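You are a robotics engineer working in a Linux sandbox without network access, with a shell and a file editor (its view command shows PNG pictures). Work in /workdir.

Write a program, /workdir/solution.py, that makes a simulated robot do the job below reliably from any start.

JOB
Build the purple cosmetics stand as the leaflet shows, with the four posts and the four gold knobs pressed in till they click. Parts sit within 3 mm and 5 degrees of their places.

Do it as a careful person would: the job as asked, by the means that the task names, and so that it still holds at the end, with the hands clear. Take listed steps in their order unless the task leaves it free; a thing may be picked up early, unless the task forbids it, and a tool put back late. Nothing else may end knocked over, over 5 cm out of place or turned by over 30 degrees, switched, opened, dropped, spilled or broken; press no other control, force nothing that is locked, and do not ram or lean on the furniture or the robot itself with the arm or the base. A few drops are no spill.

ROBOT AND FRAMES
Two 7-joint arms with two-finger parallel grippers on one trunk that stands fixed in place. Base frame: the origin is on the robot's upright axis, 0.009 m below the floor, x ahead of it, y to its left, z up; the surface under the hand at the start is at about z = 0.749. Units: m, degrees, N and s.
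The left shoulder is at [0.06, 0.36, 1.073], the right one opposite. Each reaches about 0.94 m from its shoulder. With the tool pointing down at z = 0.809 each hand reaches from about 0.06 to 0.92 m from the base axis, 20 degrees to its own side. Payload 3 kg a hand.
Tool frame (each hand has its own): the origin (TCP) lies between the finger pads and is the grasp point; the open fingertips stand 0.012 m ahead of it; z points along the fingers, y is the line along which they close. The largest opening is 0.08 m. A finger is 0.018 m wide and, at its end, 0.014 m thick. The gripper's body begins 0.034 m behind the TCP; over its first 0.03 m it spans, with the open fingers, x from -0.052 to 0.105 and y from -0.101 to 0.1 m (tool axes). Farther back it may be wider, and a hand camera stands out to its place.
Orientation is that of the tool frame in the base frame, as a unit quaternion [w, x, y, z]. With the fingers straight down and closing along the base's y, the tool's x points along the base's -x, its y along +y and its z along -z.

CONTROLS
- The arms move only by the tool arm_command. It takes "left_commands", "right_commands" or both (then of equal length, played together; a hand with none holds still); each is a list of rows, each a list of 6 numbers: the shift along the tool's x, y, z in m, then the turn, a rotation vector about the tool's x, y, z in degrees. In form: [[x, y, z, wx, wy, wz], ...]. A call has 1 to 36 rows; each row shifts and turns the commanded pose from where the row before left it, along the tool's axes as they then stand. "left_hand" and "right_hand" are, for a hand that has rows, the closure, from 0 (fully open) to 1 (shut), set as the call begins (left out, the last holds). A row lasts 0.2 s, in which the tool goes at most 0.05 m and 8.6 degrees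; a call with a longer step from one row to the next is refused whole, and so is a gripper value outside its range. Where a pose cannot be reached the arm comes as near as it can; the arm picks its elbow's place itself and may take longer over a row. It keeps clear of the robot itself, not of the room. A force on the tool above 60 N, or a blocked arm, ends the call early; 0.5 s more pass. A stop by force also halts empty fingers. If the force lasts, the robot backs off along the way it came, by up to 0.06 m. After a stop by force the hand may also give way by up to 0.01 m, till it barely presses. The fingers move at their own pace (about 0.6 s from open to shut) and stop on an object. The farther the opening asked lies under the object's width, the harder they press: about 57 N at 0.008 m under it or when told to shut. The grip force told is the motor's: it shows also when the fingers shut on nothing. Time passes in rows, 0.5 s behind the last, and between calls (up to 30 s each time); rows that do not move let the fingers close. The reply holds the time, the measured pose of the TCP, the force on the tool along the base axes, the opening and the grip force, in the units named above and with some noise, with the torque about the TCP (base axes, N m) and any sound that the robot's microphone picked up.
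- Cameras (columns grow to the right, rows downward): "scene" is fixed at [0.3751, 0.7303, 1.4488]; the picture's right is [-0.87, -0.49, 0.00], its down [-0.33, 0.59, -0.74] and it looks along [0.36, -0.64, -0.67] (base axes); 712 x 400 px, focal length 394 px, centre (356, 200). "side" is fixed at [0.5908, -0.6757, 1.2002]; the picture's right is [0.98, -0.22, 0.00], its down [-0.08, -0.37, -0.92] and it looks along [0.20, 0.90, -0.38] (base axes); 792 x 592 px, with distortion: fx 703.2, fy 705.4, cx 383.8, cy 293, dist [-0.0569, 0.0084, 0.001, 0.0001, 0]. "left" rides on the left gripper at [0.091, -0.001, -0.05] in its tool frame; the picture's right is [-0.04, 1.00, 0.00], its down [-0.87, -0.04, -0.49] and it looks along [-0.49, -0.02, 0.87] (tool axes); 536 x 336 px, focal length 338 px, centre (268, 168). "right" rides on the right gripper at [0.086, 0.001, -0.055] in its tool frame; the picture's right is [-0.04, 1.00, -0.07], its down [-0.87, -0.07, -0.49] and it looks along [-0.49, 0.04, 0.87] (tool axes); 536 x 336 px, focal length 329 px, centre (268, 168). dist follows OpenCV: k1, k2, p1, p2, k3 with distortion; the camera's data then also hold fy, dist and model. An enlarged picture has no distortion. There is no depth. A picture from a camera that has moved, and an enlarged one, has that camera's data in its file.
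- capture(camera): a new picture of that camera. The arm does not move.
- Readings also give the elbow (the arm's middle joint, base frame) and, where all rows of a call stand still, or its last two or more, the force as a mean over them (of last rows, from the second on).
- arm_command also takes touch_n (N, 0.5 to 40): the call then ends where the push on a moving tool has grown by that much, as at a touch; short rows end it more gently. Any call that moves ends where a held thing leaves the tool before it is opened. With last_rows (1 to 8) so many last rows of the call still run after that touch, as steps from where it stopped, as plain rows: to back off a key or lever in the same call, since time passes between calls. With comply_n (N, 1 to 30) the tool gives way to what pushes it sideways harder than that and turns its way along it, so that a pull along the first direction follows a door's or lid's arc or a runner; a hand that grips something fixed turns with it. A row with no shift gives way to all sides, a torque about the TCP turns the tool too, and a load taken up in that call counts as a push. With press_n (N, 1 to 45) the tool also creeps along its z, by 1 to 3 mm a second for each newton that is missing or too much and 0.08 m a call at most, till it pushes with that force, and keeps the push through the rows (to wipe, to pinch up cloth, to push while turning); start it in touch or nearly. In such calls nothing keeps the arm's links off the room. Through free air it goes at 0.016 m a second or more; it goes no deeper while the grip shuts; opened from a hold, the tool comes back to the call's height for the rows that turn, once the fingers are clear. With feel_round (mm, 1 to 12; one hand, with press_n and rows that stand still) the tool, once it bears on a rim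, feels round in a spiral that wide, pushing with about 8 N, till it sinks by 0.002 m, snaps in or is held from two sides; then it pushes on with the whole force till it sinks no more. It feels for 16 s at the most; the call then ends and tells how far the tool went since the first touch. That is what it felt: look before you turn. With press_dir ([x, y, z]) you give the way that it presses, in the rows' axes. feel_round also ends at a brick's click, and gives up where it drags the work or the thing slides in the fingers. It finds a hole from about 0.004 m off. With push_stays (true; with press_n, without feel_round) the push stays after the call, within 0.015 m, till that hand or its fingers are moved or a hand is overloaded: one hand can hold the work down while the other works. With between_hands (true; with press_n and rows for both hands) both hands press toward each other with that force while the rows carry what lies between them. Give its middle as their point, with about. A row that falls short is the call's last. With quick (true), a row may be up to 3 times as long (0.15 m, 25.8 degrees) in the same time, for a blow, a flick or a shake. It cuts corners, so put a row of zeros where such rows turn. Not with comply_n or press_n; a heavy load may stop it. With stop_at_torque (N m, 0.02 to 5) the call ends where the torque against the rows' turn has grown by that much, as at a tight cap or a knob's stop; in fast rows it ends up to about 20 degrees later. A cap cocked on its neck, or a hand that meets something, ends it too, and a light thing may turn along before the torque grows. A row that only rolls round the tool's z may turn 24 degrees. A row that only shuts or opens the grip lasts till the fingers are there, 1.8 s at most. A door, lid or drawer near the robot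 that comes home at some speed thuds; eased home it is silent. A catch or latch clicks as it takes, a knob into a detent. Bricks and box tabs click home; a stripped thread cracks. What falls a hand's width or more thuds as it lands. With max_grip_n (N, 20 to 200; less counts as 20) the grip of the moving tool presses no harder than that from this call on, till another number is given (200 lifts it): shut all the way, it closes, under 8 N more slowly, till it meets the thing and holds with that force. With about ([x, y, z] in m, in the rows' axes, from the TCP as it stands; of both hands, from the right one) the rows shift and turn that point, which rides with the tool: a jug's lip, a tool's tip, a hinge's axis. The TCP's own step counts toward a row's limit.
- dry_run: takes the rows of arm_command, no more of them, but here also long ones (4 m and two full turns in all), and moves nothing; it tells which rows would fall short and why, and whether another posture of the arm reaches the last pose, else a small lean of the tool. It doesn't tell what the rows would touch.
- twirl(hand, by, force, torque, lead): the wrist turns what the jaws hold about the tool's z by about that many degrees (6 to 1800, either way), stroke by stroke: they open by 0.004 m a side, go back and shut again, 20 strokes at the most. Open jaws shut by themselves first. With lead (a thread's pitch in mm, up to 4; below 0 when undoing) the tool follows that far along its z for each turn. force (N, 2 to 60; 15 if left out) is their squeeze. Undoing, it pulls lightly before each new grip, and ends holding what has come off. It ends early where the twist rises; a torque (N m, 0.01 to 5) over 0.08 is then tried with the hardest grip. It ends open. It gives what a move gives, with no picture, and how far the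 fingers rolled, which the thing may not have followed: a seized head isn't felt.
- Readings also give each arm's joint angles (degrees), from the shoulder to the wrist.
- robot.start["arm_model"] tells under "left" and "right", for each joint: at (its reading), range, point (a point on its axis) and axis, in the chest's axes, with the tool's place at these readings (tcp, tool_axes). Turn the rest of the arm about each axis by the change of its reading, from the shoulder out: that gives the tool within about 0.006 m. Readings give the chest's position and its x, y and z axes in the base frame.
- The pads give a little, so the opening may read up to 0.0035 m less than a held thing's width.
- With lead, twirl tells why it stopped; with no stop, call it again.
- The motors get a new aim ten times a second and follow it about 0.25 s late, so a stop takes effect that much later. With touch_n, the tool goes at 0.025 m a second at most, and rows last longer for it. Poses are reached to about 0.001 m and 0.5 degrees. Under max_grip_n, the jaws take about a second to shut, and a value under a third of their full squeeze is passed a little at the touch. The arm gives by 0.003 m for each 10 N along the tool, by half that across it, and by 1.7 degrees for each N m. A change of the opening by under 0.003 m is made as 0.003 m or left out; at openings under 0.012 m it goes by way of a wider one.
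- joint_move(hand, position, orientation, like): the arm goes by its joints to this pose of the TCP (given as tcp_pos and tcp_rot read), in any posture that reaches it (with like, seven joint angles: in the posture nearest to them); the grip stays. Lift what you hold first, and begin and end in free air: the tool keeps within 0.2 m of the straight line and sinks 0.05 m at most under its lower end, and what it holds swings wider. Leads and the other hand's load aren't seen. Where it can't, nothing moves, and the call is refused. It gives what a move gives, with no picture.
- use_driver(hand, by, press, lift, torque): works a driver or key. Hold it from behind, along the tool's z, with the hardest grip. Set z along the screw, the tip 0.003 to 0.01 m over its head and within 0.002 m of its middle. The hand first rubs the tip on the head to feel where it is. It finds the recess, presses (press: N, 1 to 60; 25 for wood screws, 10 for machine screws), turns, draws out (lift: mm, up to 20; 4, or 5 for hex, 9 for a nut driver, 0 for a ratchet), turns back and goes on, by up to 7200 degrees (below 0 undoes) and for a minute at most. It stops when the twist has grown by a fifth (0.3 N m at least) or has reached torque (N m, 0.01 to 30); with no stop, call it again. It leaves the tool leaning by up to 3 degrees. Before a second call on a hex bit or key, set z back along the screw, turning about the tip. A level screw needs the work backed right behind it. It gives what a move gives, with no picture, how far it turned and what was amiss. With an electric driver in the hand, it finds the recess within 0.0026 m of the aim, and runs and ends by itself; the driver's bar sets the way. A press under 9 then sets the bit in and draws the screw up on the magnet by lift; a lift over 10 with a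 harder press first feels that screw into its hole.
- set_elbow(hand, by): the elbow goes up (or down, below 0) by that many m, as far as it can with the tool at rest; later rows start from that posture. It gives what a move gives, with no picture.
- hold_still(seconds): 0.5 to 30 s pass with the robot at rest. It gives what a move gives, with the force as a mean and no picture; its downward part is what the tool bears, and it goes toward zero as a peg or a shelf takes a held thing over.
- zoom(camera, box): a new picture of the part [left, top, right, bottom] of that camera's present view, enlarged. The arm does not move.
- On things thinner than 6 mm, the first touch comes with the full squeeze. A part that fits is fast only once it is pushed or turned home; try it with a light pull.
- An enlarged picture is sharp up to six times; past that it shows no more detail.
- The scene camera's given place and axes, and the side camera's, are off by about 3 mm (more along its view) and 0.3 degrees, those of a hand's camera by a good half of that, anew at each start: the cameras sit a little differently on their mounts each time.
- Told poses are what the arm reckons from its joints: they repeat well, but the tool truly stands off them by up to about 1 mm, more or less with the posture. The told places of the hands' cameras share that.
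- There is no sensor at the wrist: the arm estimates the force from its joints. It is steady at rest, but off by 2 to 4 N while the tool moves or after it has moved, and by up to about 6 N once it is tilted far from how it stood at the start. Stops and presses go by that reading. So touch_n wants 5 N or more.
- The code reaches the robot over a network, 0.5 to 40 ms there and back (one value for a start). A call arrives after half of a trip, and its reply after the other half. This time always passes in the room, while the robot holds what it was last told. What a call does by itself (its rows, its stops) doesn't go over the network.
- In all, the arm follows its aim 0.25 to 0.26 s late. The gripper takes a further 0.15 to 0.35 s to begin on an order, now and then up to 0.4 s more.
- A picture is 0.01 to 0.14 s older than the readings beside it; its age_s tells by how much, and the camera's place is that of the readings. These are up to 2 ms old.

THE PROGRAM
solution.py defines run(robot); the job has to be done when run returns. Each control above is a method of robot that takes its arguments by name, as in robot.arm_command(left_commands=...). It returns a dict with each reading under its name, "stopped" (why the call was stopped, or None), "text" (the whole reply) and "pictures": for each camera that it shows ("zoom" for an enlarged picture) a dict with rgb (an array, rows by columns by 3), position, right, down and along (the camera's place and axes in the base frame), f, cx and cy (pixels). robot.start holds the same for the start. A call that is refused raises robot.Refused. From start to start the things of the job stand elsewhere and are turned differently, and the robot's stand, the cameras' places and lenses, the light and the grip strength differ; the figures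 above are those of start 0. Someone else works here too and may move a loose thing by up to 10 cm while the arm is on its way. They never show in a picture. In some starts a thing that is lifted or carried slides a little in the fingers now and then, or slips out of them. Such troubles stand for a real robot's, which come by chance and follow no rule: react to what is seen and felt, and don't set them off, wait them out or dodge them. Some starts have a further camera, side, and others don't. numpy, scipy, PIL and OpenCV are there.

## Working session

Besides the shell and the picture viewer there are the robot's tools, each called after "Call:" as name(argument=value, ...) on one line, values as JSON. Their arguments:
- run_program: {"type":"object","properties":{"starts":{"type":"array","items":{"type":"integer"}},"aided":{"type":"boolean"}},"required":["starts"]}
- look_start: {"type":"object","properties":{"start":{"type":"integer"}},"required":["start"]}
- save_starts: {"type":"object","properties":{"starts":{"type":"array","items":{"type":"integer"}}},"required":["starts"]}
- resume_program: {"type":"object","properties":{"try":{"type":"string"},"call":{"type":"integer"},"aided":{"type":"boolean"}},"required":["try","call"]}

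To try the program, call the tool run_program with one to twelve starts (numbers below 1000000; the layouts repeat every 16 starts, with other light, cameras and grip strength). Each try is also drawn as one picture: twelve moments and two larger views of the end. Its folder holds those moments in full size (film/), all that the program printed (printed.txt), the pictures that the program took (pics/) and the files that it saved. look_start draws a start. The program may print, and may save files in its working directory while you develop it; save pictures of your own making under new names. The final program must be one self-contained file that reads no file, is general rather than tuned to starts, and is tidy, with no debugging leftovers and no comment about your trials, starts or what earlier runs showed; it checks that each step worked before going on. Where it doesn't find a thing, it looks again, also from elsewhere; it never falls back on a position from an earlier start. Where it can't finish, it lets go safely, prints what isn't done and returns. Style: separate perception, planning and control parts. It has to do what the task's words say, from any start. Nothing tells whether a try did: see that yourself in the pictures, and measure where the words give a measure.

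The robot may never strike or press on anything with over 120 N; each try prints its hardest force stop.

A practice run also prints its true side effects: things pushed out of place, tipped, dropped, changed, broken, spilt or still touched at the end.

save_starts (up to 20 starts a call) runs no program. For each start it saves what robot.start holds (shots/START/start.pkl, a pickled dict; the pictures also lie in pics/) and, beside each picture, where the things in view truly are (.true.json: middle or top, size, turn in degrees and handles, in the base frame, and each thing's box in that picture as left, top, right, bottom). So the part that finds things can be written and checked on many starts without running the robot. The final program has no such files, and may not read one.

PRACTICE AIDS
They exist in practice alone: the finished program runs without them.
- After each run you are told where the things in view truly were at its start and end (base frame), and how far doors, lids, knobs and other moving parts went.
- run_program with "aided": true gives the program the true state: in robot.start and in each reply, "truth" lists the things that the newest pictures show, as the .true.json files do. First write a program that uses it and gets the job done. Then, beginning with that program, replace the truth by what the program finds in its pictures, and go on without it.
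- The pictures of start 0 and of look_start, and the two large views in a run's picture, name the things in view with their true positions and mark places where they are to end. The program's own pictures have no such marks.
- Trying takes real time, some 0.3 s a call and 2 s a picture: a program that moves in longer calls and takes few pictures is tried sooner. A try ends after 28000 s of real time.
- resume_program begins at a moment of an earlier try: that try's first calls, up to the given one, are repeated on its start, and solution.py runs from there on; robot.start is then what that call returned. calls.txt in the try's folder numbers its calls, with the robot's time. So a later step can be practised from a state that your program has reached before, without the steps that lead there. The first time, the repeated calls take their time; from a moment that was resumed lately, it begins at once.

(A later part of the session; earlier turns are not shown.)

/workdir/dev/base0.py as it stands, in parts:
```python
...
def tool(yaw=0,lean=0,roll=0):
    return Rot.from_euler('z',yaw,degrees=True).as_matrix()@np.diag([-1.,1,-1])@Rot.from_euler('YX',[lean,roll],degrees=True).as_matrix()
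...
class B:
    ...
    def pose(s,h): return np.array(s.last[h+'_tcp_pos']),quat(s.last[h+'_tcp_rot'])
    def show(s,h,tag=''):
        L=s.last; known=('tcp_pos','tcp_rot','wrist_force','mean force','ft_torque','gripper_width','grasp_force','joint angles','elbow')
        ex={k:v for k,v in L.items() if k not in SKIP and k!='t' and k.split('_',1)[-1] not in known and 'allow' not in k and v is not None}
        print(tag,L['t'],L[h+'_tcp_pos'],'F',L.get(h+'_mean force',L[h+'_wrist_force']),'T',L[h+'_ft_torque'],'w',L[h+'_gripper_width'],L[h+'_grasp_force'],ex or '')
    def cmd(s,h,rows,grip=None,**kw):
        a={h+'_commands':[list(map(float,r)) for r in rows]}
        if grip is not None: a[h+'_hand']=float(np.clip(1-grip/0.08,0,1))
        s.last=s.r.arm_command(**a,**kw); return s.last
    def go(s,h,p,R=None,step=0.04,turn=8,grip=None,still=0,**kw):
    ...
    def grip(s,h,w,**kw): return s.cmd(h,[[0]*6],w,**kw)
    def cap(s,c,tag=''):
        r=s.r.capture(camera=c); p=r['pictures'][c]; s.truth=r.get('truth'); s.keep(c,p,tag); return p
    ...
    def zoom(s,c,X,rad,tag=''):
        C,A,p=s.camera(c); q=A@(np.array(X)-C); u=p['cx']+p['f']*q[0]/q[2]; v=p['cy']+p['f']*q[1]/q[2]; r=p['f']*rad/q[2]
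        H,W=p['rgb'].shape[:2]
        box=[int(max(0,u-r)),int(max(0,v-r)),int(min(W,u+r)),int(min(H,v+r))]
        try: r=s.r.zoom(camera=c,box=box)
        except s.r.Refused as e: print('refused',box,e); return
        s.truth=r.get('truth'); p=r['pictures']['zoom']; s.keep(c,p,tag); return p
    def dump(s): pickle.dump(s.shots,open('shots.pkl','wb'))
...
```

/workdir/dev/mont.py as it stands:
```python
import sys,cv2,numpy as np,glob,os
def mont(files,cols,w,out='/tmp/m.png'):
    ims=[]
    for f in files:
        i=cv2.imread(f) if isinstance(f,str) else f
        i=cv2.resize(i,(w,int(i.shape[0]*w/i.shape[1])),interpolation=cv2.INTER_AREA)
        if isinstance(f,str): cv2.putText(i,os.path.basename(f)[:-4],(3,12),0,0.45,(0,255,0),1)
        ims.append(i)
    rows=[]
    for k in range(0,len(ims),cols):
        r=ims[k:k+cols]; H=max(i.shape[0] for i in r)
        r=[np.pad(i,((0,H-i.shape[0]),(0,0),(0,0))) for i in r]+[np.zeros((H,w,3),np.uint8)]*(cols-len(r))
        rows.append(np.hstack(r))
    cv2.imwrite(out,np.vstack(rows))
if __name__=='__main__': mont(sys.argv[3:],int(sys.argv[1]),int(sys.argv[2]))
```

View /tmp/m.png

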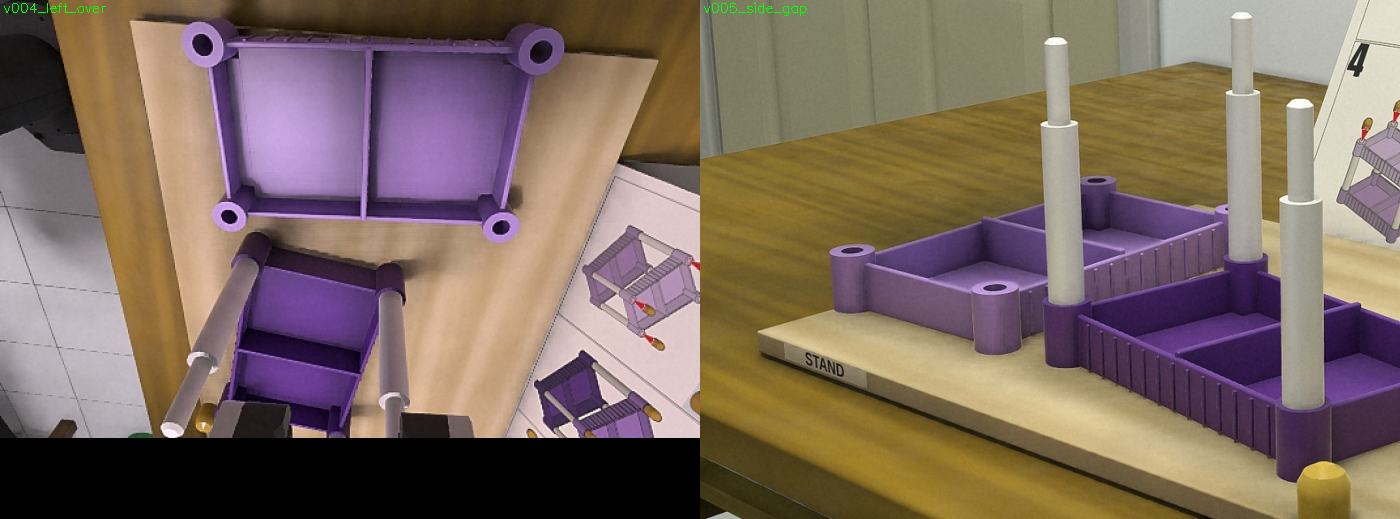

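```bash
cd /workdir/dev; cat > e4.py <<'E'
def run(robot):
    b=B(robot); sc=1.025
    pics={}
    for c in ('left','right','scene','side'): pics[c]=b.cap(c)
    b.last=robot.hold_still(seconds=0.5); robot.start=dict(b.last,pictures=pics)
    def tr(*names):
        print([(t['centre'],t['yaw'],t['tilt'],t['foot_top_z']) for t in b.truth if t['name'] in names])
    h='left'
    c=np.array([0.749,0.047,0.786]); R=tool(-94)
    b.go(h,[*c[:2],1.0],R); b.go(h,c+[0,0,0.04],R); b.cap(h,'near'); b.go(h,c,R,step=0.01,still=1); b.show(h)
    b.grip(h,0,max_grip_n=20); b.show(h); b.grip(h,0,max_grip_n=200); b.show(h); b.cap(h,'gripped')
    b.go(h,[*c[:2],1.25],R); b.show(h); b.cap(h,'lifted'); b.zoom('side',[*c[:2],1.25],0.13,'under'); tr('top shelf')
    b.go(h,[*c[:2],1.25],tool(-94,40)); b.show(h); b.zoom('side',[*c[:2],1.25],0.13,'under'); b.zoom('side',[c[0]-0.098,c[1]-0.05,1.27],0.03,'under');tr('top shelf')
    b.go(h,[*c[:2],1.0],R)
    k=np.array([0.6813,-0.158,0.932+0.023]); R=tool(-196)
    b.go(h,k+[0,0,0.04],R,still=2); b.show(h); print(b.last['left_joint angles'])
    b.dump()
E
cat base0.py e4.py > ../solution.py
```

```text
(no output)
```

Call:
resume_program(try="006_start12", call=141, aided=true)

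```text
start 12: the program ran to its end; ended at 182 s after 20 calls; force stops 0; side effects: none; picture: runs/007_start12/film.png
truly, at the start (base frame, m): bottom shelf middle [0.681, -0.157, 0.779], turned -106.0 degrees; top shelf middle [0.749, 0.047, 0.779], turned -4.0 degrees; stand post middle [0.715, -0.365, 0.839], turned -140.0 degrees; stand post middle [0.796, -0.348, 0.839], turned -83.0 degrees; stand post middle [0.706, -0.409, 0.839], turned 83.0 degrees; stand post middle [0.8, -0.4, 0.839], turned 36.0 degrees; post knob middle [0.563, -0.269, 0.775], turned 41.0 degrees; post knob middle [0.843, -0.446, 0.775], turned -111.0 degrees; post knob middle [0.62, -0.376, 0.775], turned -65.0 degrees; post knob middle [0.528, -0.473, 0.761], turned 133.0 degrees; stand board middle [0.733, -0.175, 0.762], turned -97.0 degrees; perfume box middle [0.671, -0.747, 0.768], turned -144.0 degrees
truly, at the end (base frame, m): bottom shelf middle [0.681, -0.158, 0.779], turned -106.0 degrees; top shelf middle [0.748, 0.049, 0.779], turned -4.0 degrees; stand post middle [0.654, -0.049, 0.855], turned -146.0 degrees; stand post middle [0.709, -0.266, 0.855], turned -80.0 degrees; stand post middle [0.764, -0.082, 0.855], turned 78.0 degrees; stand post middle [0.599, -0.234, 0.855], turned 34.0 degrees; post knob middle [0.563, -0.269, 0.775], turned 41.0 degrees; post knob middle [0.843, -0.446, 0.775], turned -111.0 degrees; post knob middle [0.62, -0.376, 0.775], turned -65.0 degrees; post knob middle [0.528, -0.473, 0.761], turned 133.0 degrees; stand board middle [0.733, -0.175, 0.762], turned -97.0 degrees; stand leaflet middle [0.998, -0.206, 0.881], turned -97.0 degrees
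 170.5 [0.7482, 0.0465, 0.7858] F [-2.3, 2.3, -0.2] T [-0.07, -0.09, 0.23] w 0.0248 0.0 
 173.3 [0.7481, 0.0465, 0.7858] F [-2.4, 2.25, -0.24] T [-0.12, -0.09, 0.23] w 0.004 22.3 
 174.5 [0.7481, 0.0465, 0.7858] F [-2.37, 2.2, -0.24] T [-0.07, -0.09, 0.24] w 0.004 55.7 
 176.7 [0.7483, 0.0467, 1.0893] F [-1.3, 1.3, -1.9] T [-0.19, 0.11, -0.13] w 0.0 43.2 {'stopped': 'stopped in row 8 (left hand): the held thing left the tool; the commanded pose is now the measured one', 'heard': 'thud', 'stopped in row 8 (left hand)': 'the held thing left the tool; the commanded pose is now the measured one'}
[([0.748, 0.049, 0.779], -4.0, 0, [0.763, 0.796])]
 177.7 [0.7477, 0.0466, 1.113] F [-1.7, 2.8, -0.4] T [-0.21, -0.03, -0.16] w 0.0 42.8 {'left hand out of reach, approached as far as the arm can': 'row 1 (row 1: the arm is stretched; short by 0.004 m and 1.0 degrees)'}
refused [214, 0, 263, -9] -9 is not a number from 0 to 592
[([0.748, 0.049, 0.779], -4.0, 0, [0.763, 0.796])]
 182.1 [0.6897, -0.1273, 0.995] F [-2.2, 2.0, -0.1] T [-0.12, 0.05, -0.2] w 0.0 42.9 {'left hand out of reach, approached as far as the arm can': 'row 12 (row 12: the arm is stretched; short by 0.015 m and 7.0 degrees)'}
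[33.9, 66.7, 15.2, 24.6, -13.9, 89.3, -141.5]
```

```bash
cd /workdir/runs/007_start12; tail -3 calls.txt; python3 ../../dev/mont.py 3 536 v00[4-9]*
```

```text
158 177.7 s zoom
159 179.2 s arm_command
160 182.1 s arm_command
```

View /tmp/m.png

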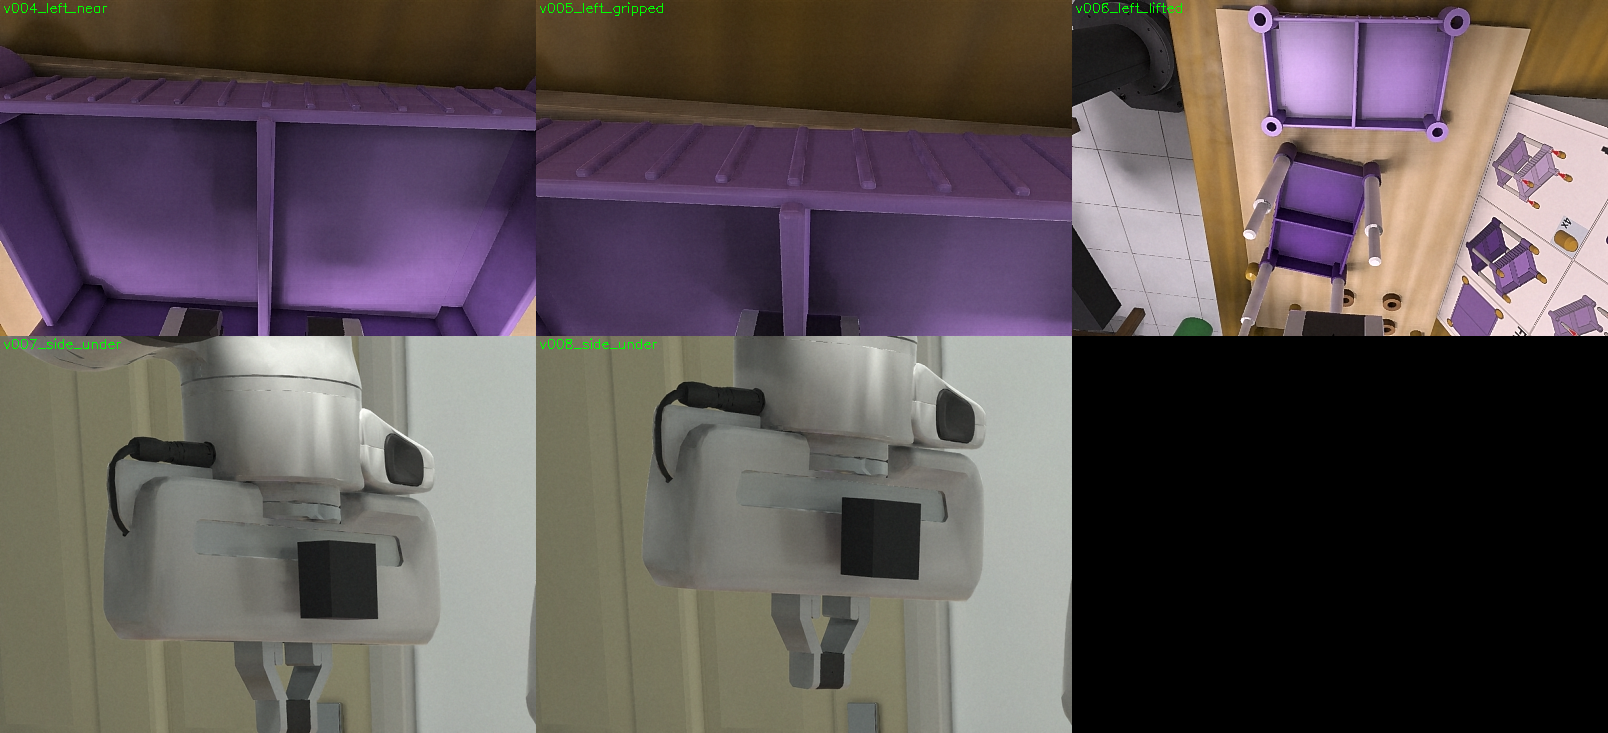

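```bash
cd /workdir/dev; cat > e4.py <<'E'
def run(robot):
    b=B(robot); sc=1.025
    pics={}
    for c in ('left','right','scene','side'): pics[c]=b.cap(c)
    b.last=robot.hold_still(seconds=0.5); robot.start=dict(b.last,pictures=pics)
    def tr(*names):
        b.cap('scene')
        print([(t['centre'],t['yaw'],t['tilt'],t['foot_top_z']) for t in b.truth if t['name'] in names])
    h='left'
    b.go(h,[0.6,0.1,1.05],tool(-90)); b.go(h,[0.5,0.35,1.05],tool(0)); b.show(h)
    h='right'
    c=np.array([0.748,0.049,0.786]); R=tool(-94)
    h='left'
    b.go(h,[*c[:2],1.0],R,grip=0.025); b.go(h,c+[0,0,0.04],R); b.go(h,c,R,step=0.01,still=1); b.show(h)
    b.grip(h,0,max_grip_n=20); b.show(h); b.grip(h,0,max_grip_n=200); b.show(h)
    b.go(h,[*c[:2],1.08],R); b.show(h); tr('top shelf')
    b.go(h,[0.62,0.05,1.15],R); b.show(h);tr('top shelf')
    b.go(h,[0.62,0.05,1.15],tool(-94,-50)); b.show(h); b.zoom('side',[0.62,0.05,1.15],0.13,'under'); b.zoom('side',[0.62-0.098,0.05-0.04,1.19],0.03,'under');tr('top shelf')
    b.go(h,[0.62,0.05,1.1],R)
    b.go(h,[0.62,0.1,1.0],tool(-16)); b.go(h,[0.66,0.12,0.80],tool(-16)); b.go(h,[0.68,0.09,0.7865],tool(-16),step=0.005); b.show(h); tr('top shelf')
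    b.go(h,[0.68,0.09,1.0],tool(-16))
    k=np.array([0.6813,-0.158,0.932+0.023]); R=tool(-16)
    b.go(h,k+[0,0,0.01],R,still=2); b.show(h); print(b.last['left_joint angles']); tr('top shelf','stand post')
    b.dump()
E
cat base0.py e4.py > ../solution.py
```

```text
(no output)
```

Call:
resume_program(try="007_start12", call=160, aided=true)

```text
start 12: the program ran to its end; ended at 219 s after 28 calls; force stops 0; side effects: cr high on the floor; picture: runs/008_start12/film.png
truly, at the start (base frame, m): bottom shelf middle [0.681, -0.157, 0.779], turned -106.0 degrees; top shelf middle [0.749, 0.047, 0.779], turned -4.0 degrees; stand post middle [0.715, -0.365, 0.839], turned -140.0 degrees; stand post middle [0.796, -0.348, 0.839], turned -83.0 degrees; stand post middle [0.706, -0.409, 0.839], turned 83.0 degrees; stand post middle [0.8, -0.4, 0.839], turned 36.0 degrees; post knob middle [0.563, -0.269, 0.775], turned 41.0 degrees; post knob middle [0.843, -0.446, 0.775], turned -111.0 degrees; post knob middle [0.62, -0.376, 0.775], turned -65.0 degrees; post knob middle [0.528, -0.473, 0.761], turned 133.0 degrees; stand board middle [0.733, -0.175, 0.762], turned -97.0 degrees; perfume box middle [0.671, -0.747, 0.768], turned -144.0 degrees
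truly, at the end (base frame, m): bottom shelf middle [0.681, -0.158, 0.779], turned -106.0 degrees; top shelf middle [0.62, 0.284, 0.025], turned 108.0 degrees; stand post middle [0.654, -0.049, 0.855], turned -146.0 degrees; stand post middle [0.709, -0.266, 0.855], turned -80.0 degrees; stand post middle [0.764, -0.082, 0.855], turned 78.0 degrees; stand post middle [0.599, -0.234, 0.855], turned 34.0 degrees; post knob middle [0.563, -0.269, 0.775], turned 41.0 degrees; post knob middle [0.843, -0.446, 0.775], turned -111.0 degrees; post knob middle [0.62, -0.376, 0.775], turned -65.0 degrees; post knob middle [0.528, -0.473, 0.761], turned 133.0 degrees; stand board middle [0.733, -0.175, 0.762], turned -97.0 degrees; stand leaflet middle [0.998, -0.206, 0.881], turned -97.0 degrees
 190.0 [0.5007, 0.3508, 1.0515] F [-2.3, 1.7, -3.7] T [-0.2, -0.1, -0.1] w 0.004 56.5 
 196.0 [0.7482, 0.0492, 0.7859] F [-0.8, 0.4, -1.5] T [-0.12, -0.02, -0.16] w 0.025 0.1 
 198.1 [0.7482, 0.0494, 0.7864] F [-1.79, 1.71, -1.53] T [-0.2, -0.15, -0.03] w 0.0 30.4 
 198.8 [0.7482, 0.0493, 0.7864] F [-1.92, 2.03, -1.63] T [-0.2, -0.15, -0.03] w 0.0 30.1 
 200.9 [0.7485, 0.0506, 1.0795] F [-1.4, 1.3, -1.4] T [-0.27, -0.03, -0.05] w 0.0 30.6 
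[([0.62, 0.284, 0.025], 108.0, 0, [0.009, 0.041])]
 203.1 [0.6217, 0.0489, 1.15] F [-1.9, 1.7, -0.7] T [-0.3, -0.06, -0.02] w 0.0 30.6 
[([0.62, 0.284, 0.025], 108.0, 0, [0.009, 0.041])]
 205.8 [0.6183, 0.0503, 1.15] F [-3.6, 0.6, -0.4] T [0.0, -0.24, 0.07] w 0.0 30.5 
[([0.62, 0.284, 0.025], 108.0, 0, [0.009, 0.041])]
 215.0 [0.6802, 0.0905, 0.7854] F [-2.0, 0.9, 0.8] T [-0.29, -0.05, -0.03] w 0.0 30.4 
[([0.62, 0.284, 0.025], 108.0, 0, [0.009, 0.041])]
 218.8 [0.6802, -0.1443, 0.9658] F [-1.7, 2.6, -1.0] T [-0.24, -0.07, -0.14] w 0.0 30.1 {'left hand out of reach, approached as far as the arm can': 'row 7 (row 7: the arm is stretched; short by 0.013 m and 0.0 degrees)'}
[37.8, 64.9, 4.1, 31.3, -3.7, 83.9, 24.0]
[([0.62, 0.284, 0.025], 108.0, 0, [0.009, 0.041]), ([0.654, -0.049, 0.855], -146.0, 0, [0.78, 0.931]), ([0.709, -0.266, 0.855], -80.0, 0, [0.78, 0.931]), ([0.764, -0.082, 0.855], 78.0, 0, [0.78, 0.931]), ([0.599, -0.234, 0.855], 34.0, 0, [0.78, 0.931])]
```

```bash
cd /workdir/runs/008_start12; tail -3 calls.txt; python3 ../../dev/mont.py 2 700 v*under*
```

```text
186 216.7 s arm_command
187 218.8 s arm_command
188 218.8 s capture
```

View /tmp/m.png

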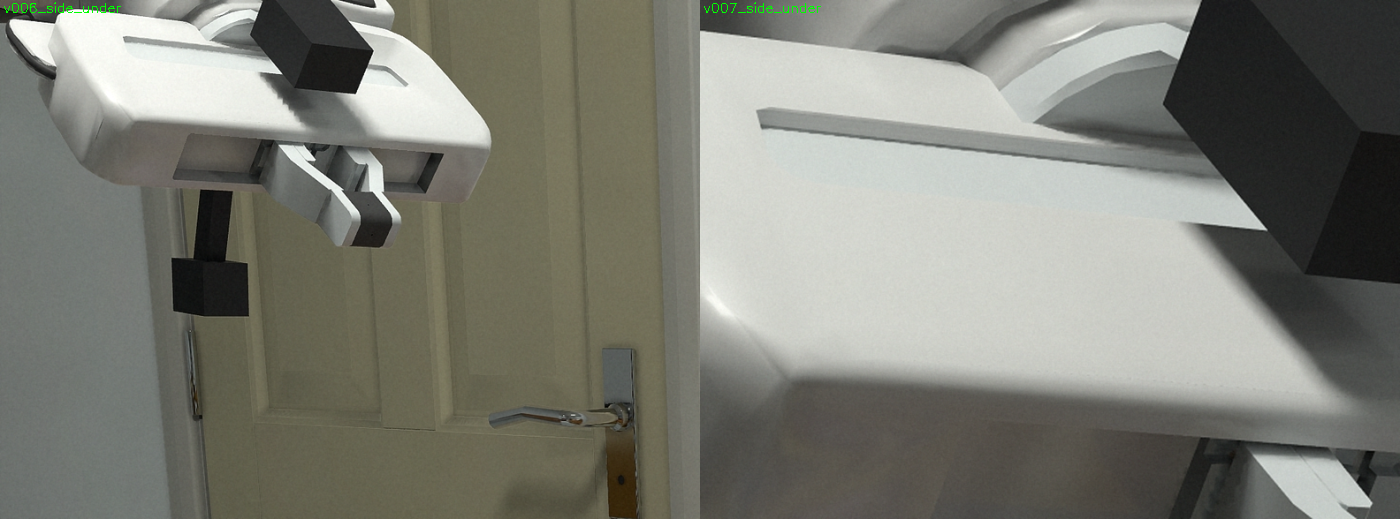

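```bash
cd /workdir/dev; cat > e4.py <<'E'
def run(robot):
    b=B(robot); sc=1.025
    pics={}
    for c in ('left','right','scene','side'): pics[c]=b.cap(c)
    b.last=robot.hold_still(seconds=0.5); robot.start=dict(b.last,pictures=pics)
    def tr(*names):
        b.cap('scene')
        print([(t['centre'],t['yaw'],t['tilt'],t['foot_top_z']) for t in b.truth if t['name'] in names])
    b.go('left',[0.55,0.4,1.05],tool(-90))
    h='right'
    c=np.array([0.749,0.047,0.786]); R=tool(-94)
    b.go(h,[0.72,0.02,0.99],R,grip=0.025);b.go(h,[*c[:2],0.95],R); b.go(h,c+[0,0,0.04],R); b.go(h,c,R,step=0.01,still=1); b.show(h)
    b.grip(h,0,max_grip_n=20); b.show(h); b.grip(h,0,max_grip_n=200); b.show(h)
    b.go(h,[*c[:2],0.9],R); b.go(h,[0.72,0.06,0.97],R); b.show(h)
    b.go(h,[0.66,-0.05,1.1],R)
    b.go(h,[0.66,-0.05,1.1],tool(-80,-50)); b.show(h); b.zoom('side',[0.66,-0.05,1.1],0.11,'under'); p,R=b.pose(h); b.zoom('side',p+R@[-0.057,0.096,0.023],0.02,'under');tr('top shelf')
    k=np.array([0.6813,-0.158,0.932+0.023]); R=tool(-16.3)
    b.go(h,k+[0,0,0.05],R); b.go(h,k+[0,0,0.005],R,still=2); b.show(h); tr('top shelf','stand post')
    b.zoom('side',k,0.11,'hover')
    for i in range(24):
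        b.cmd(h,[[0,0,0.0025,0,0,0],[0]*6,[0]*6]); b.show(h,i)
        if b.last['right_mean force'][2]>15: break
    tr('top shelf','stand post')
    if b.last['right_tcp_pos'][2]>0.92:
        b.cmd(h,[[0]*6]*3,press_n=10,feel_round=4); b.show(h); tr('top shelf','stand post')
    b.zoom('side',k,0.11,'in')
    b.dump()
E
cat base0.py e4.py > ../solution.py
```

```text
(no output)
```

Call:
resume_program(try="006_start12", call=141, aided=true)

```text
start 12: the program ran to its end; ended at 217 s after 48 calls; force stops 0; side effects: cr high is still touched; picture: runs/009_start12/film.png
truly, at the start (base frame, m): bottom shelf middle [0.681, -0.157, 0.779], turned -106.0 degrees; top shelf middle [0.749, 0.047, 0.779], turned -4.0 degrees; stand post middle [0.715, -0.365, 0.839], turned -140.0 degrees; stand post middle [0.796, -0.348, 0.839], turned -83.0 degrees; stand post middle [0.706, -0.409, 0.839], turned 83.0 degrees; stand post middle [0.8, -0.4, 0.839], turned 36.0 degrees; post knob middle [0.563, -0.269, 0.775], turned 41.0 degrees; post knob middle [0.843, -0.446, 0.775], turned -111.0 degrees; post knob middle [0.62, -0.376, 0.775], turned -65.0 degrees; post knob middle [0.528, -0.473, 0.761], turned 133.0 degrees; stand board middle [0.733, -0.175, 0.762], turned -97.0 degrees; perfume box middle [0.671, -0.747, 0.768], turned -144.0 degrees
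truly, at the end (base frame, m): bottom shelf middle [0.682, -0.158, 0.779], turned -107.0 degrees; top shelf middle [0.683, -0.159, 0.905], turned 73.0 degrees; stand post middle [0.655, -0.05, 0.855], turned -146.0 degrees; stand post middle [0.71, -0.267, 0.855], turned -80.0 degrees; stand post middle [0.765, -0.082, 0.855], turned 78.0 degrees; stand post middle [0.6, -0.234, 0.855], turned 33.0 degrees; post knob middle [0.563, -0.269, 0.775], turned 41.0 degrees; post knob middle [0.843, -0.446, 0.775], turned -111.0 degrees; post knob middle [0.62, -0.376, 0.775], turned -65.0 degrees; post knob middle [0.528, -0.473, 0.761], turned 133.0 degrees; stand board middle [0.733, -0.175, 0.762], turned -97.0 degrees; stand leaflet middle [0.998, -0.206, 0.881], turned -97.0 degrees
1]), ([0.764, -0.082, 0.855], 78.0, 0, [0.78, 0.931]), ([0.599, -0.234, 0.855], 34.0, 0, [0.78, 0.931])]
0 192.2 [0.6824, -0.1586, 0.9582] F [0.37, -1.1, -0.85] T [0.23, 0.05, -0.04] w 0.004 55.9 
1 193.3 [0.6827, -0.1585, 0.9558] F [0.03, -0.6, -0.72] T [0.19, -0.07, 0.01] w 0.004 56.1 
2 194.5 [0.6826, -0.1587, 0.9534] F [0.64, -0.88, 0.18] T [0.2, -0.01, -0.01] w 0.004 55.9 
3 195.6 [0.6827, -0.1584, 0.9513] F [0.81, -1.02, 1.63] T [0.34, 0.08, 0.0] w 0.004 55.9 
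4 196.7 [0.6822, -0.1578, 0.9511] F [-1.38, -0.66, 6.13] T [0.28, 0.13, -0.01] w 0.004 56.5 
5 197.9 [0.6823, -0.1585, 0.9455] F [0.33, -0.85, -0.22] T [0.22, -0.02, -0.06] w 0.004 55.8 
6 199.0 [0.6822, -0.1586, 0.943] F [0.27, -0.15, -1.26] T [0.04, -0.04, -0.05] w 0.004 55.9 
7 200.1 [0.6821, -0.1583, 0.9404] F [-0.38, -1.22, -0.24] T [0.24, -0.08, 0.02] w 0.004 56.2 
8 201.2 [0.6822, -0.1583, 0.9381] F [-0.17, -1.42, -0.33] T [0.31, -0.08, 0.01] w 0.004 55.8 
9 202.4 [0.682, -0.1583, 0.9358] F [0.52, -0.67, 0.23] T [0.15, 0.11, -0.04] w 0.004 56.1 
10 203.5 [0.6822, -0.1583, 0.9334] F [-0.05, -0.77, 0.57] T [0.19, -0.02, -0.05] w 0.004 55.4 
11 204.6 [0.6822, -0.1585, 0.9309] F [1.28, -1.18, -0.41] T [0.23, 0.17, -0.07] w 0.004 55.7 
12 205.8 [0.6823, -0.1584, 0.9285] F [0.5, -1.38, 0.21] T [0.27, 0.02, -0.07] w 0.004 56.6 
13 206.9 [0.6821, -0.1584, 0.9259] F [-0.07, -0.9, -0.08] T [0.14, -0.03, -0.04] w 0.004 55.9 
14 208.0 [0.6821, -0.1583, 0.9235] F [0.03, -0.42, 0.04] T [0.13, 0.02, -0.05] w 0.004 56.0 
15 209.1 [0.6823, -0.1584, 0.9208] F [-0.31, -1.58, 0.52] T [0.18, -0.01, -0.02] w 0.004 56.0 
16 210.3 [0.6822, -0.1582, 0.918] F [0.89, -1.28, -0.96] T [0.12, 0.16, 0.02] w 0.004 56.1 
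17 211.4 [0.6822, -0.1583, 0.9156] F [0.38, -0.76, -0.36] T [0.06, 0.04, -0.01] w 0.004 56.0 
18 212.5 [0.6823, -0.1585, 0.9134] F [0.37, -1.47, -0.11] T [0.12, 0.03, -0.08] w 0.004 55.8 
19 213.6 [0.6823, -0.1583, 0.9116] F [-0.2, -0.71, 2.68] T [0.23, 0.28, -0.17] w 0.004 56.2 
20 214.8 [0.6824, -0.1583, 0.9116] F [-1.63, -1.56, 8.08] T [0.14, 0.1, -0.2] w 0.004 55.8 
21 215.9 [0.6824, -0.1582, 0.9116] F [-3.19, -2.09, 11.87] T [0.18, 0.13, -0.19] w 0.004 55.7 
22 217.0 [0.6825, -0.1582, 0.9116] F [-5.27, -2.75, 17.41] T [0.15, 0.19, -0.19] w 0.004 56.0 
[([0.683, -0.159, 0.905], 73.0, 0, [0.888, 0.921]), ([0.655, -0.05, 0.855], -146.0, 0, [0.78, 0.931]), ([0.71, -0.267, 0.855], -80.0, 0, [0.78, 0.931]), ([0.765, -0.082, 0.855], 78.0, 0, [0.78, 0.931]), ([0.6, -0.234, 0.855], 33.0, 0, [0.78, 0.931])]
```

```bash
cd /workdir/runs/009_start12; tail -2 calls.txt; head -9 printed.txt | cut -c1-400; python3 ../../dev/mont.py 2 700 v*under* v*hover* v*_in*
```

```text
188 217.0 s capture
189 217.1 s zoom
 175.2 [0.7491, 0.0475, 0.7864] F [0.0, -1.1, 0.4] T [0.15, -0.02, -0.11] w 0.025 0.1 
 177.9 [0.7494, 0.0476, 0.7865] F [0.0, -1.03, 0.54] T [0.19, -0.06, -0.09] w 0.004 22.4 
 179.1 [0.7493, 0.0476, 0.7865] F [-0.07, -1.06, 0.68] T [0.26, 0.0, -0.08] w 0.004 55.9 
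 181.3 [0.7207, 0.0599, 0.9691] F [0.7, -0.8, -1.9] T [0.16, 0.0, -0.04] w 0.004 55.8 
 186.3 [0.6591, -0.051, 1.1003] F [0.6, 0.8, 0.4] T [0.04, -0.18, -0.01] w 0.004 56.3 
[([0.66, -0.057, 1.096], 10.0, 50, [1.032, 1.16])]
 191.0 [0.6826, -0.1586, 0.9609] F [0.59, -1.46, 0.19] T [0.19, 0.06, -0.07] w 0.004 55.8 
[([0.683, -0.159, 0.954], 73.0, 0, [0.937, 0.97]), ([0.654, -0.049, 0.855], -146.0, 0, [0.78, 0.931]), ([0.709, -0.266, 0.855], -80.0, 0, [0.78, 0.931]), ([0.764, -0.082, 0.855], 78.0, 0, [0.78, 0.931]), ([0.599, -0.234, 0.855], 34.0, 0, [0.78, 0.931])]
0 192.2 [0.6824, -0.1586, 0.9582] F [0.37, -1.1, -0.85] T [0.23, 0.05, -0.04] w 0.004 55.9 
```

View /tmp/m.png

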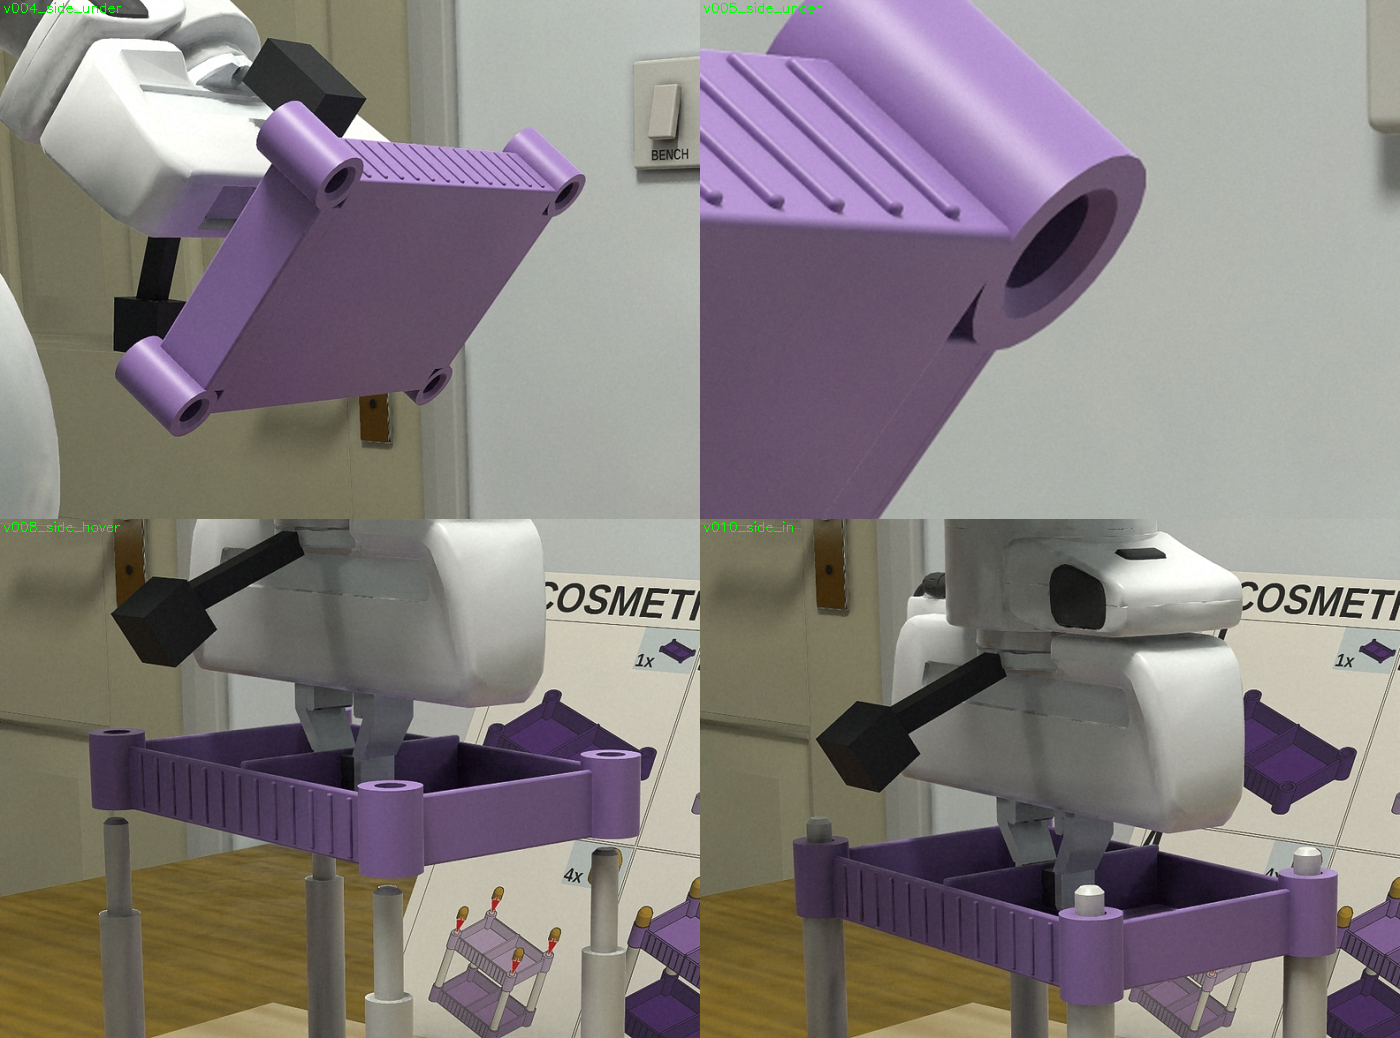

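```bash
cd /workdir/dev; cat > e5.py <<'E'
def run(robot):
    b=B(robot); sc=1.025
    pics={}
    for c in ('left','right','scene','side'): pics[c]=b.cap(c)
    b.last=robot.hold_still(seconds=0.5); robot.start=dict(b.last,pictures=pics)
    def tr(*names):
        b.cap('scene')
        print([(t['centre'],t['tilt'],t['foot_top_z']) for t in b.truth if t['name'] in names])
    h='right'
    b.cmd(h,[[0,0,-0.007,0,0,0]]); b.grip(h,0.04); b.go(h,[0.68,-0.158,1.0])
    knobs=[[0.563, -0.269, 0.775],[0.843, -0.446, 0.775],[0.62, -0.376, 0.775],[0.528, -0.473, 0.761]]
    posts=[[0.655, -0.05],[0.765, -0.082],[0.71, -0.267],[0.6, -0.234]]
    for n in (1,2,3):
        k=np.array(knobs[n]); print('KNOB',n)
        b.go(h,[*k[:2],1.0 if n>1 else 0.97],tool(0),grip=0.04); b.go(h,k+[0,0,0.06],tool(0)); b.zoom(h,k,0.02,'knob'); b.go(h,k+[0,0,0.005],tool(0),step=0.015,still=1); b.show(h)
        b.grip(h,0,max_grip_n=20); b.grip(h,0,max_grip_n=200); b.show(h)
        b.go(h,[k[0]-0.02,k[1],0.99],tool(0)); b.cap(h,'held');
        if n==1:
            b.go(h,[0.66,-0.25,1.1],tool(-60)); b.go(h,[0.66,-0.2,1.1],tool(-80,-60)); b.zoom('side',[0.66,-0.2,1.1],0.02,'under');b.go(h,[0.66,-0.25,1.1],tool(-60))
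        b.cap('scene'); p=min([np.array(t['centre']) for t in b.truth if t['name']=='stand post'],key=lambda q:np.linalg.norm(q[:2]-posts[n-1])); p[2]=0.9315
        p+=[[0,0,0],[0.0015,0,0],[0,0.003,0]][n-1]; print(p)
        b.go(h,p+[0,0,0.07],tool(0)); b.go(h,p+[0,0,0.02],tool(0),still=2); b.show(h); b.zoom('side',p,0.04,'hover'); b.cap(h,'hover')
        for i in range(24):
            b.cmd(h,[[0,0,0.002,0,0,0],[0]*6,[0]*6]); b.show(h,i)
            if b.last['right_mean force'][2]>30 or 'heard' in b.last: break
        if 'heard' not in b.last:
            b.cmd(h,[[0]*6]*3,press_n=30,feel_round=5); b.show(h)
        b.cmd(h,[[0,0,-0.003,0,0,0]]); b.grip(h,0.04); b.go(h,p+[0,0,0.07],tool(0)); tr('post knob')
    b.dump()
E
cat base0.py e5.py > ../solution.py
```

```text
(no output)
```

Call:
resume_program(try="009_start12", call=189, aided=true)

```text
start 12: the program ran to its end; ended at 324 s after 100 calls; force stops 0; side effects: none; picture: runs/010_start12/film.png
truly, at the start (base frame, m): bottom shelf middle [0.681, -0.157, 0.779], turned -106.0 degrees; top shelf middle [0.749, 0.047, 0.779], turned -4.0 degrees; stand post middle [0.715, -0.365, 0.839], turned -140.0 degrees; stand post middle [0.796, -0.348, 0.839], turned -83.0 degrees; stand post middle [0.706, -0.409, 0.839], turned 83.0 degrees; stand post middle [0.8, -0.4, 0.839], turned 36.0 degrees; post knob middle [0.563, -0.269, 0.775], turned 41.0 degrees; post knob middle [0.843, -0.446, 0.775], turned -111.0 degrees; post knob middle [0.62, -0.376, 0.775], turned -65.0 degrees; post knob middle [0.528, -0.473, 0.761], turned 133.0 degrees; stand board middle [0.733, -0.175, 0.762], turned -97.0 degrees; perfume box middle [0.671, -0.747, 0.768], turned -144.0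 degrees
truly, at the end (base frame, m): bottom shelf middle [0.685, -0.157, 0.779], turned -108.0 degrees; top shelf middle [0.685, -0.157, 0.905], turned 72.0 degrees; stand post middle [0.66, -0.048, 0.855], turned -147.0 degrees; stand post middle [0.71, -0.266, 0.855], turned -81.0 degrees; stand post middle [0.769, -0.083, 0.855], turned 77.0 degrees; stand post middle [0.601, -0.231, 0.855], turned 32.0 degrees; post knob middle [0.563, -0.269, 0.775], turned 41.0 degrees; post knob middle [0.66, -0.048, 0.933], turned -111.0 degrees; post knob middle [0.769, -0.083, 0.933], turned -65.0 degrees; post knob middle [0.71, -0.266, 0.933], turned 143.0 degrees; stand board middle [0.733, -0.175, 0.762], turned -97.0 degrees; stand leaflet middle [0.998, -0.206, 0.881], turned -97.0 degrees
0213 54.9 
3 281.9 [0.7688, -0.0836, 0.9465] F [-0.49, -1.42, 5.39] T [0.18, 0.04, 0.03] w 0.0213 56.0 
4 283.0 [0.7691, -0.0835, 0.9462] F [-1.25, -1.88, 8.41] T [0.2, 0.07, 0.04] w 0.0213 55.4 
5 284.1 [0.7693, -0.0834, 0.9458] F [-1.68, -2.14, 10.9] T [0.19, 0.1, 0.04] w 0.0213 55.1 
6 285.2 [0.7687, -0.083, 0.9452] F [-2.07, -2.82, 12.64] T [0.29, 0.11, 0.03] w 0.0213 55.2 
7 286.4 [0.7696, -0.0836, 0.9376] F [0.56, -1.61, 6.13] T [0.19, 0.03, 0.03] w 0.0213 54.8 {'heard': 'snap'}
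[([0.563, -0.269, 0.775], 0, [0.763, 0.788]), ([0.66, -0.049, 0.933], 0, [0.921, 0.946]), ([0.769, -0.084, 0.933], 0, [0.921, 0.946]), ([0.528, -0.473, 0.761], 0, [0.749, 0.773])]
KNOB 3
 296.8 [0.5274, -0.4744, 0.7662] F [0.6, -0.7, 1.2] T [0.05, 0.1, -0.11] w 0.0403 0.0 
 299.7 [0.5274, -0.4744, 0.7662] F [0.54, -0.7, 1.24] T [0.03, 0.09, -0.11] w 0.0215 55.0 
[ 0.709  -0.264   0.9315]
 304.9 [0.7091, -0.2644, 0.9513] F [0.21, -1.65, 0.48] T [0.09, -0.15, -0.03] w 0.0215 55.1 
0 306.1 [0.709, -0.2644, 0.9495] F [0.59, -1.65, 1.16] T [0.11, -0.1, -0.03] w 0.0215 55.0 
1 307.2 [0.709, -0.2645, 0.9481] F [0.07, -1.95, 3.21] T [0.09, -0.09, -0.05] w 0.0215 55.2 
2 308.4 [0.7092, -0.2646, 0.9479] F [-0.33, -2.37, 5.7] T [0.06, -0.07, -0.06] w 0.0215 55.3 
3 309.5 [0.7092, -0.2647, 0.9478] F [-1.29, -3.83, 9.57] T [0.03, -0.06, -0.05] w 0.0215 54.5 
4 310.6 [0.7095, -0.2649, 0.9476] F [-2.25, -4.07, 13.0] T [0.0, -0.04, -0.06] w 0.0215 55.9 
5 311.8 [0.7098, -0.2649, 0.9475] F [-2.88, -4.41, 16.1] T [-0.03, -0.04, -0.05] w 0.0215 55.3 
6 312.9 [0.7101, -0.2657, 0.9466] F [-3.02, -4.85, 18.35] T [-0.09, 0.0, -0.02] w 0.0215 55.5 
7 314.0 [0.71, -0.2656, 0.9459] F [-2.61, -4.78, 20.66] T [-0.1, -0.03, -0.02] w 0.0215 55.3 
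8 315.1 [0.7108, -0.2659, 0.9452] F [-2.59, -5.43, 21.99] T [-0.13, -0.02, -0.06] w 0.0213 55.1 
9 316.3 [0.7106, -0.2654, 0.9409] F [-2.01, -5.28, 17.97] T [0.14, -0.27, -0.08] w 0.0213 54.3 
10 317.4 [0.7102, -0.266, 0.9392] F [-2.37, -5.84, 19.57] T [0.02, -0.26, -0.07] w 0.0213 54.5 
11 318.5 [0.71, -0.2659, 0.9378] F [-3.45, -5.29, 19.49] T [0.03, -0.29, -0.13] w 0.0213 54.5 
12 319.6 [0.7102, -0.2658, 0.9376] F [-3.68, -5.45, 22.84] T [0.04, -0.26, -0.1] w 0.0213 53.7 
13 320.8 [0.7105, -0.2661, 0.9366] F [-3.82, -6.48, 23.82] T [0.06, -0.19, -0.18] w 0.0213 53.5 {'heard': 'snap'}
[([0.563, -0.269, 0.775], 0, [0.763, 0.788]), ([0.66, -0.048, 0.933], 0, [0.921, 0.946]), ([0.769, -0.083, 0.933], 0, [0.921, 0.946]), ([0.71, -0.266, 0.933], 0, [0.921, 0.946])]
```

```bash
cd /workdir/runs/010_start12; tail -1 calls.txt; cat printed.txt | cut -c1-250 | sed 's/T \[[^]]*\]//; s/, /,/g' | head -50; python3 ../../dev/mont.py 3 500 v*under* v*knob* v005*held* v*hover* 
```

```text
289 324.5 s capture
KNOB 1
 226.9 [0.843,-0.446,0.7801] F [0.1,-1.1,1.7]  w 0.04 0.1 
 230.2 [0.8429,-0.4459,0.7802] F [0.02,-1.01,1.75]  w 0.021 55.5 
[ 0.655  -0.05    0.9315]
 242.0 [0.6551,-0.0499,0.9506] F [0.14,-0.46,0.39]  w 0.021 54.9 
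0 243.2 [0.6552,-0.0497,0.9487] F [0.03,-1.18,0.9]  w 0.021 54.8 
1 244.3 [0.6554,-0.0498,0.9468] F [-0.95,-0.7,1.6]  w 0.021 54.9 
2 245.4 [0.6551,-0.0495,0.9455] F [-0.49,-1.21,3.69]  w 0.021 55.4 
3 246.6 [0.655,-0.0493,0.9454] F [-1.33,-1.59,7.59]  w 0.021 55.1 
4 247.7 [0.655,-0.0491,0.9452] F [-2.62,-2.39,11.07]  w 0.021 55.7 
5 248.9 [0.6549,-0.0493,0.9395] F [-2.14,-2.18,9.76]  w 0.021 55.5 
6 250.1 [0.6552,-0.0493,0.9394] F [-1.57,-1.97,7.59]  w 0.021 54.9 
7 251.2 [0.6553,-0.0491,0.9393] F [-3.06,-2.77,11.13]  w 0.021 54.7 
8 252.3 [0.6556,-0.0489,0.9395] F [-4.47,-1.94,14.59]  w 0.021 55.3 
9 253.5 [0.6555,-0.049,0.9395] F [-2.9,-1.37,17.35]  w 0.021 55.3 
10 254.6 [0.6556,-0.0488,0.9394] F [-3.84,-3.42,21.05]  w 0.021 54.8 
11 255.7 [0.6556,-0.0488,0.9394] F [-5.29,-2.65,24.33]  w 0.021 55.1 
12 256.8 [0.6558,-0.0486,0.9393] F [-6.42,-2.85,27.48]  w 0.021 55.0 
13 258.0 [0.6559,-0.0484,0.9393] F [-7.21,-3.06,29.67]  w 0.021 55.1 
14 259.1 [0.6559,-0.0482,0.9382] F [-8.46,-2.52,31.27]  w 0.021 55.2 {'heard': 'snap'}
[([0.563,-0.269,0.775],0,[0.763,0.788]),([0.658,-0.049,0.933],0,[0.921,0.946]),([0.62,-0.376,0.775],0,[0.763,0.788]),([0.528,-0.473,0.761],0,[0.749,0.773])]
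KNOB 2
 268.6 [0.6198,-0.3747,0.7795] F [0.2,-1.7,1.3]  w 0.04 0.0 
 271.7 [0.6198,-0.3747,0.7796] F [-0.13,-2.07,1.02]  w 0.0213 55.3 
[ 0.7685 -0.083   0.9315]
 277.3 [0.769,-0.0836,0.9512] F [0.74,-1.28,0.71]  w 0.0213 54.7 
0 278.5 [0.7688,-0.0836,0.9494] F [1.02,-1.34,0.18]  w 0.0213 55.0 
1 279.6 [0.7689,-0.0838,0.947] F [0.6,-0.69,0.75]  w 0.0213 55.6 
2 280.8 [0.7689,-0.0836,0.9466] F [0.13,-1.04,3.05]  w 0.0213 54.9 
3 281.9 [0.7688,-0.0836,0.9465] F [-0.49,-1.42,5.39]  w 0.0213 56.0 
4 283.0 [0.7691,-0.0835,0.9462] F [-1.25,-1.88,8.41]  w 0.0213 55.4 
5 284.1 [0.7693,-0.0834,0.9458] F [-1.68,-2.14,10.9]  w 0.0213 55.1 
6 285.2 [0.7687,-0.083,0.9452] F [-2.07,-2.82,12.64]  w 0.0213 55.2 
7 286.4 [0.7696,-0.0836,0.9376] F [0.56,-1.61,6.13]  w 0.0213 54.8 {'heard': 'snap'}
[([0.563,-0.269,0.775],0,[0.763,0.788]),([0.66,-0.049,0.933],0,[0.921,0.946]),([0.769,-0.084,0.933],0,[0.921,0.946]),([0.528,-0.473,0.761],0,[0.749,0.773])]
KNOB 3
 296.8 [0.5274,-0.4744,0.7662] F [0.6,-0.7,1.2]  w 0.0403 0.0 
 299.7 [0.5274,-0.4744,0.7662] F [0.54,-0.7,1.24]  w 0.0215 55.0 
[ 0.709  -0.264   0.9315]
 304.9 [0.7091,-0.2644,0.9513] F [0.21,-1.65,0.48]  w 0.0215 55.1 
0 306.1 [0.709,-0.2644,0.9495] F [0.59,-1.65,1.16]  w 0.0215 55.0 
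1 307.2 [0.709,-0.2645,0.9481] F [0.07,-1.95,3.21]  w 0.0215 55.2 
2 308.4 [0.7092,-0.2646,0.9479] F [-0.33,-2.37,5.7]  w 0.0215 55.3 
3 309.5 [0.7092,-0.2647,0.9478] F [-1.29,-3.83,9.57]  w 0.0215 54.5 
4 310.6 [0.7095,-0.2649,0.9476] F [-2.25,-4.07,13.0]  w 0.0215 55.9 
5 311.8 [0.7098,-0.2649,0.9475] F [-2.88,-4.41,16.1]  w 0.0215 55.3 
6 312.9 [0.7101,-0.2657,0.9466] F [-3.02,-4.85,18.35]  w 0.0215 55.5 
7 314.0 [0.71,-0.2656,0.9459] F [-2.61,-4.78,20.66]  w 0.0215 55.3 
8 315.1 [0.7108,-0.2659,0.9452] F [-2.59,-5.43,21.99]  w 0.0213 55.1 
9 316.3 [0.7106,-0.2654,0.9409] F [-2.01,-5.28,17.97]  w 0.0213 54.3 
```

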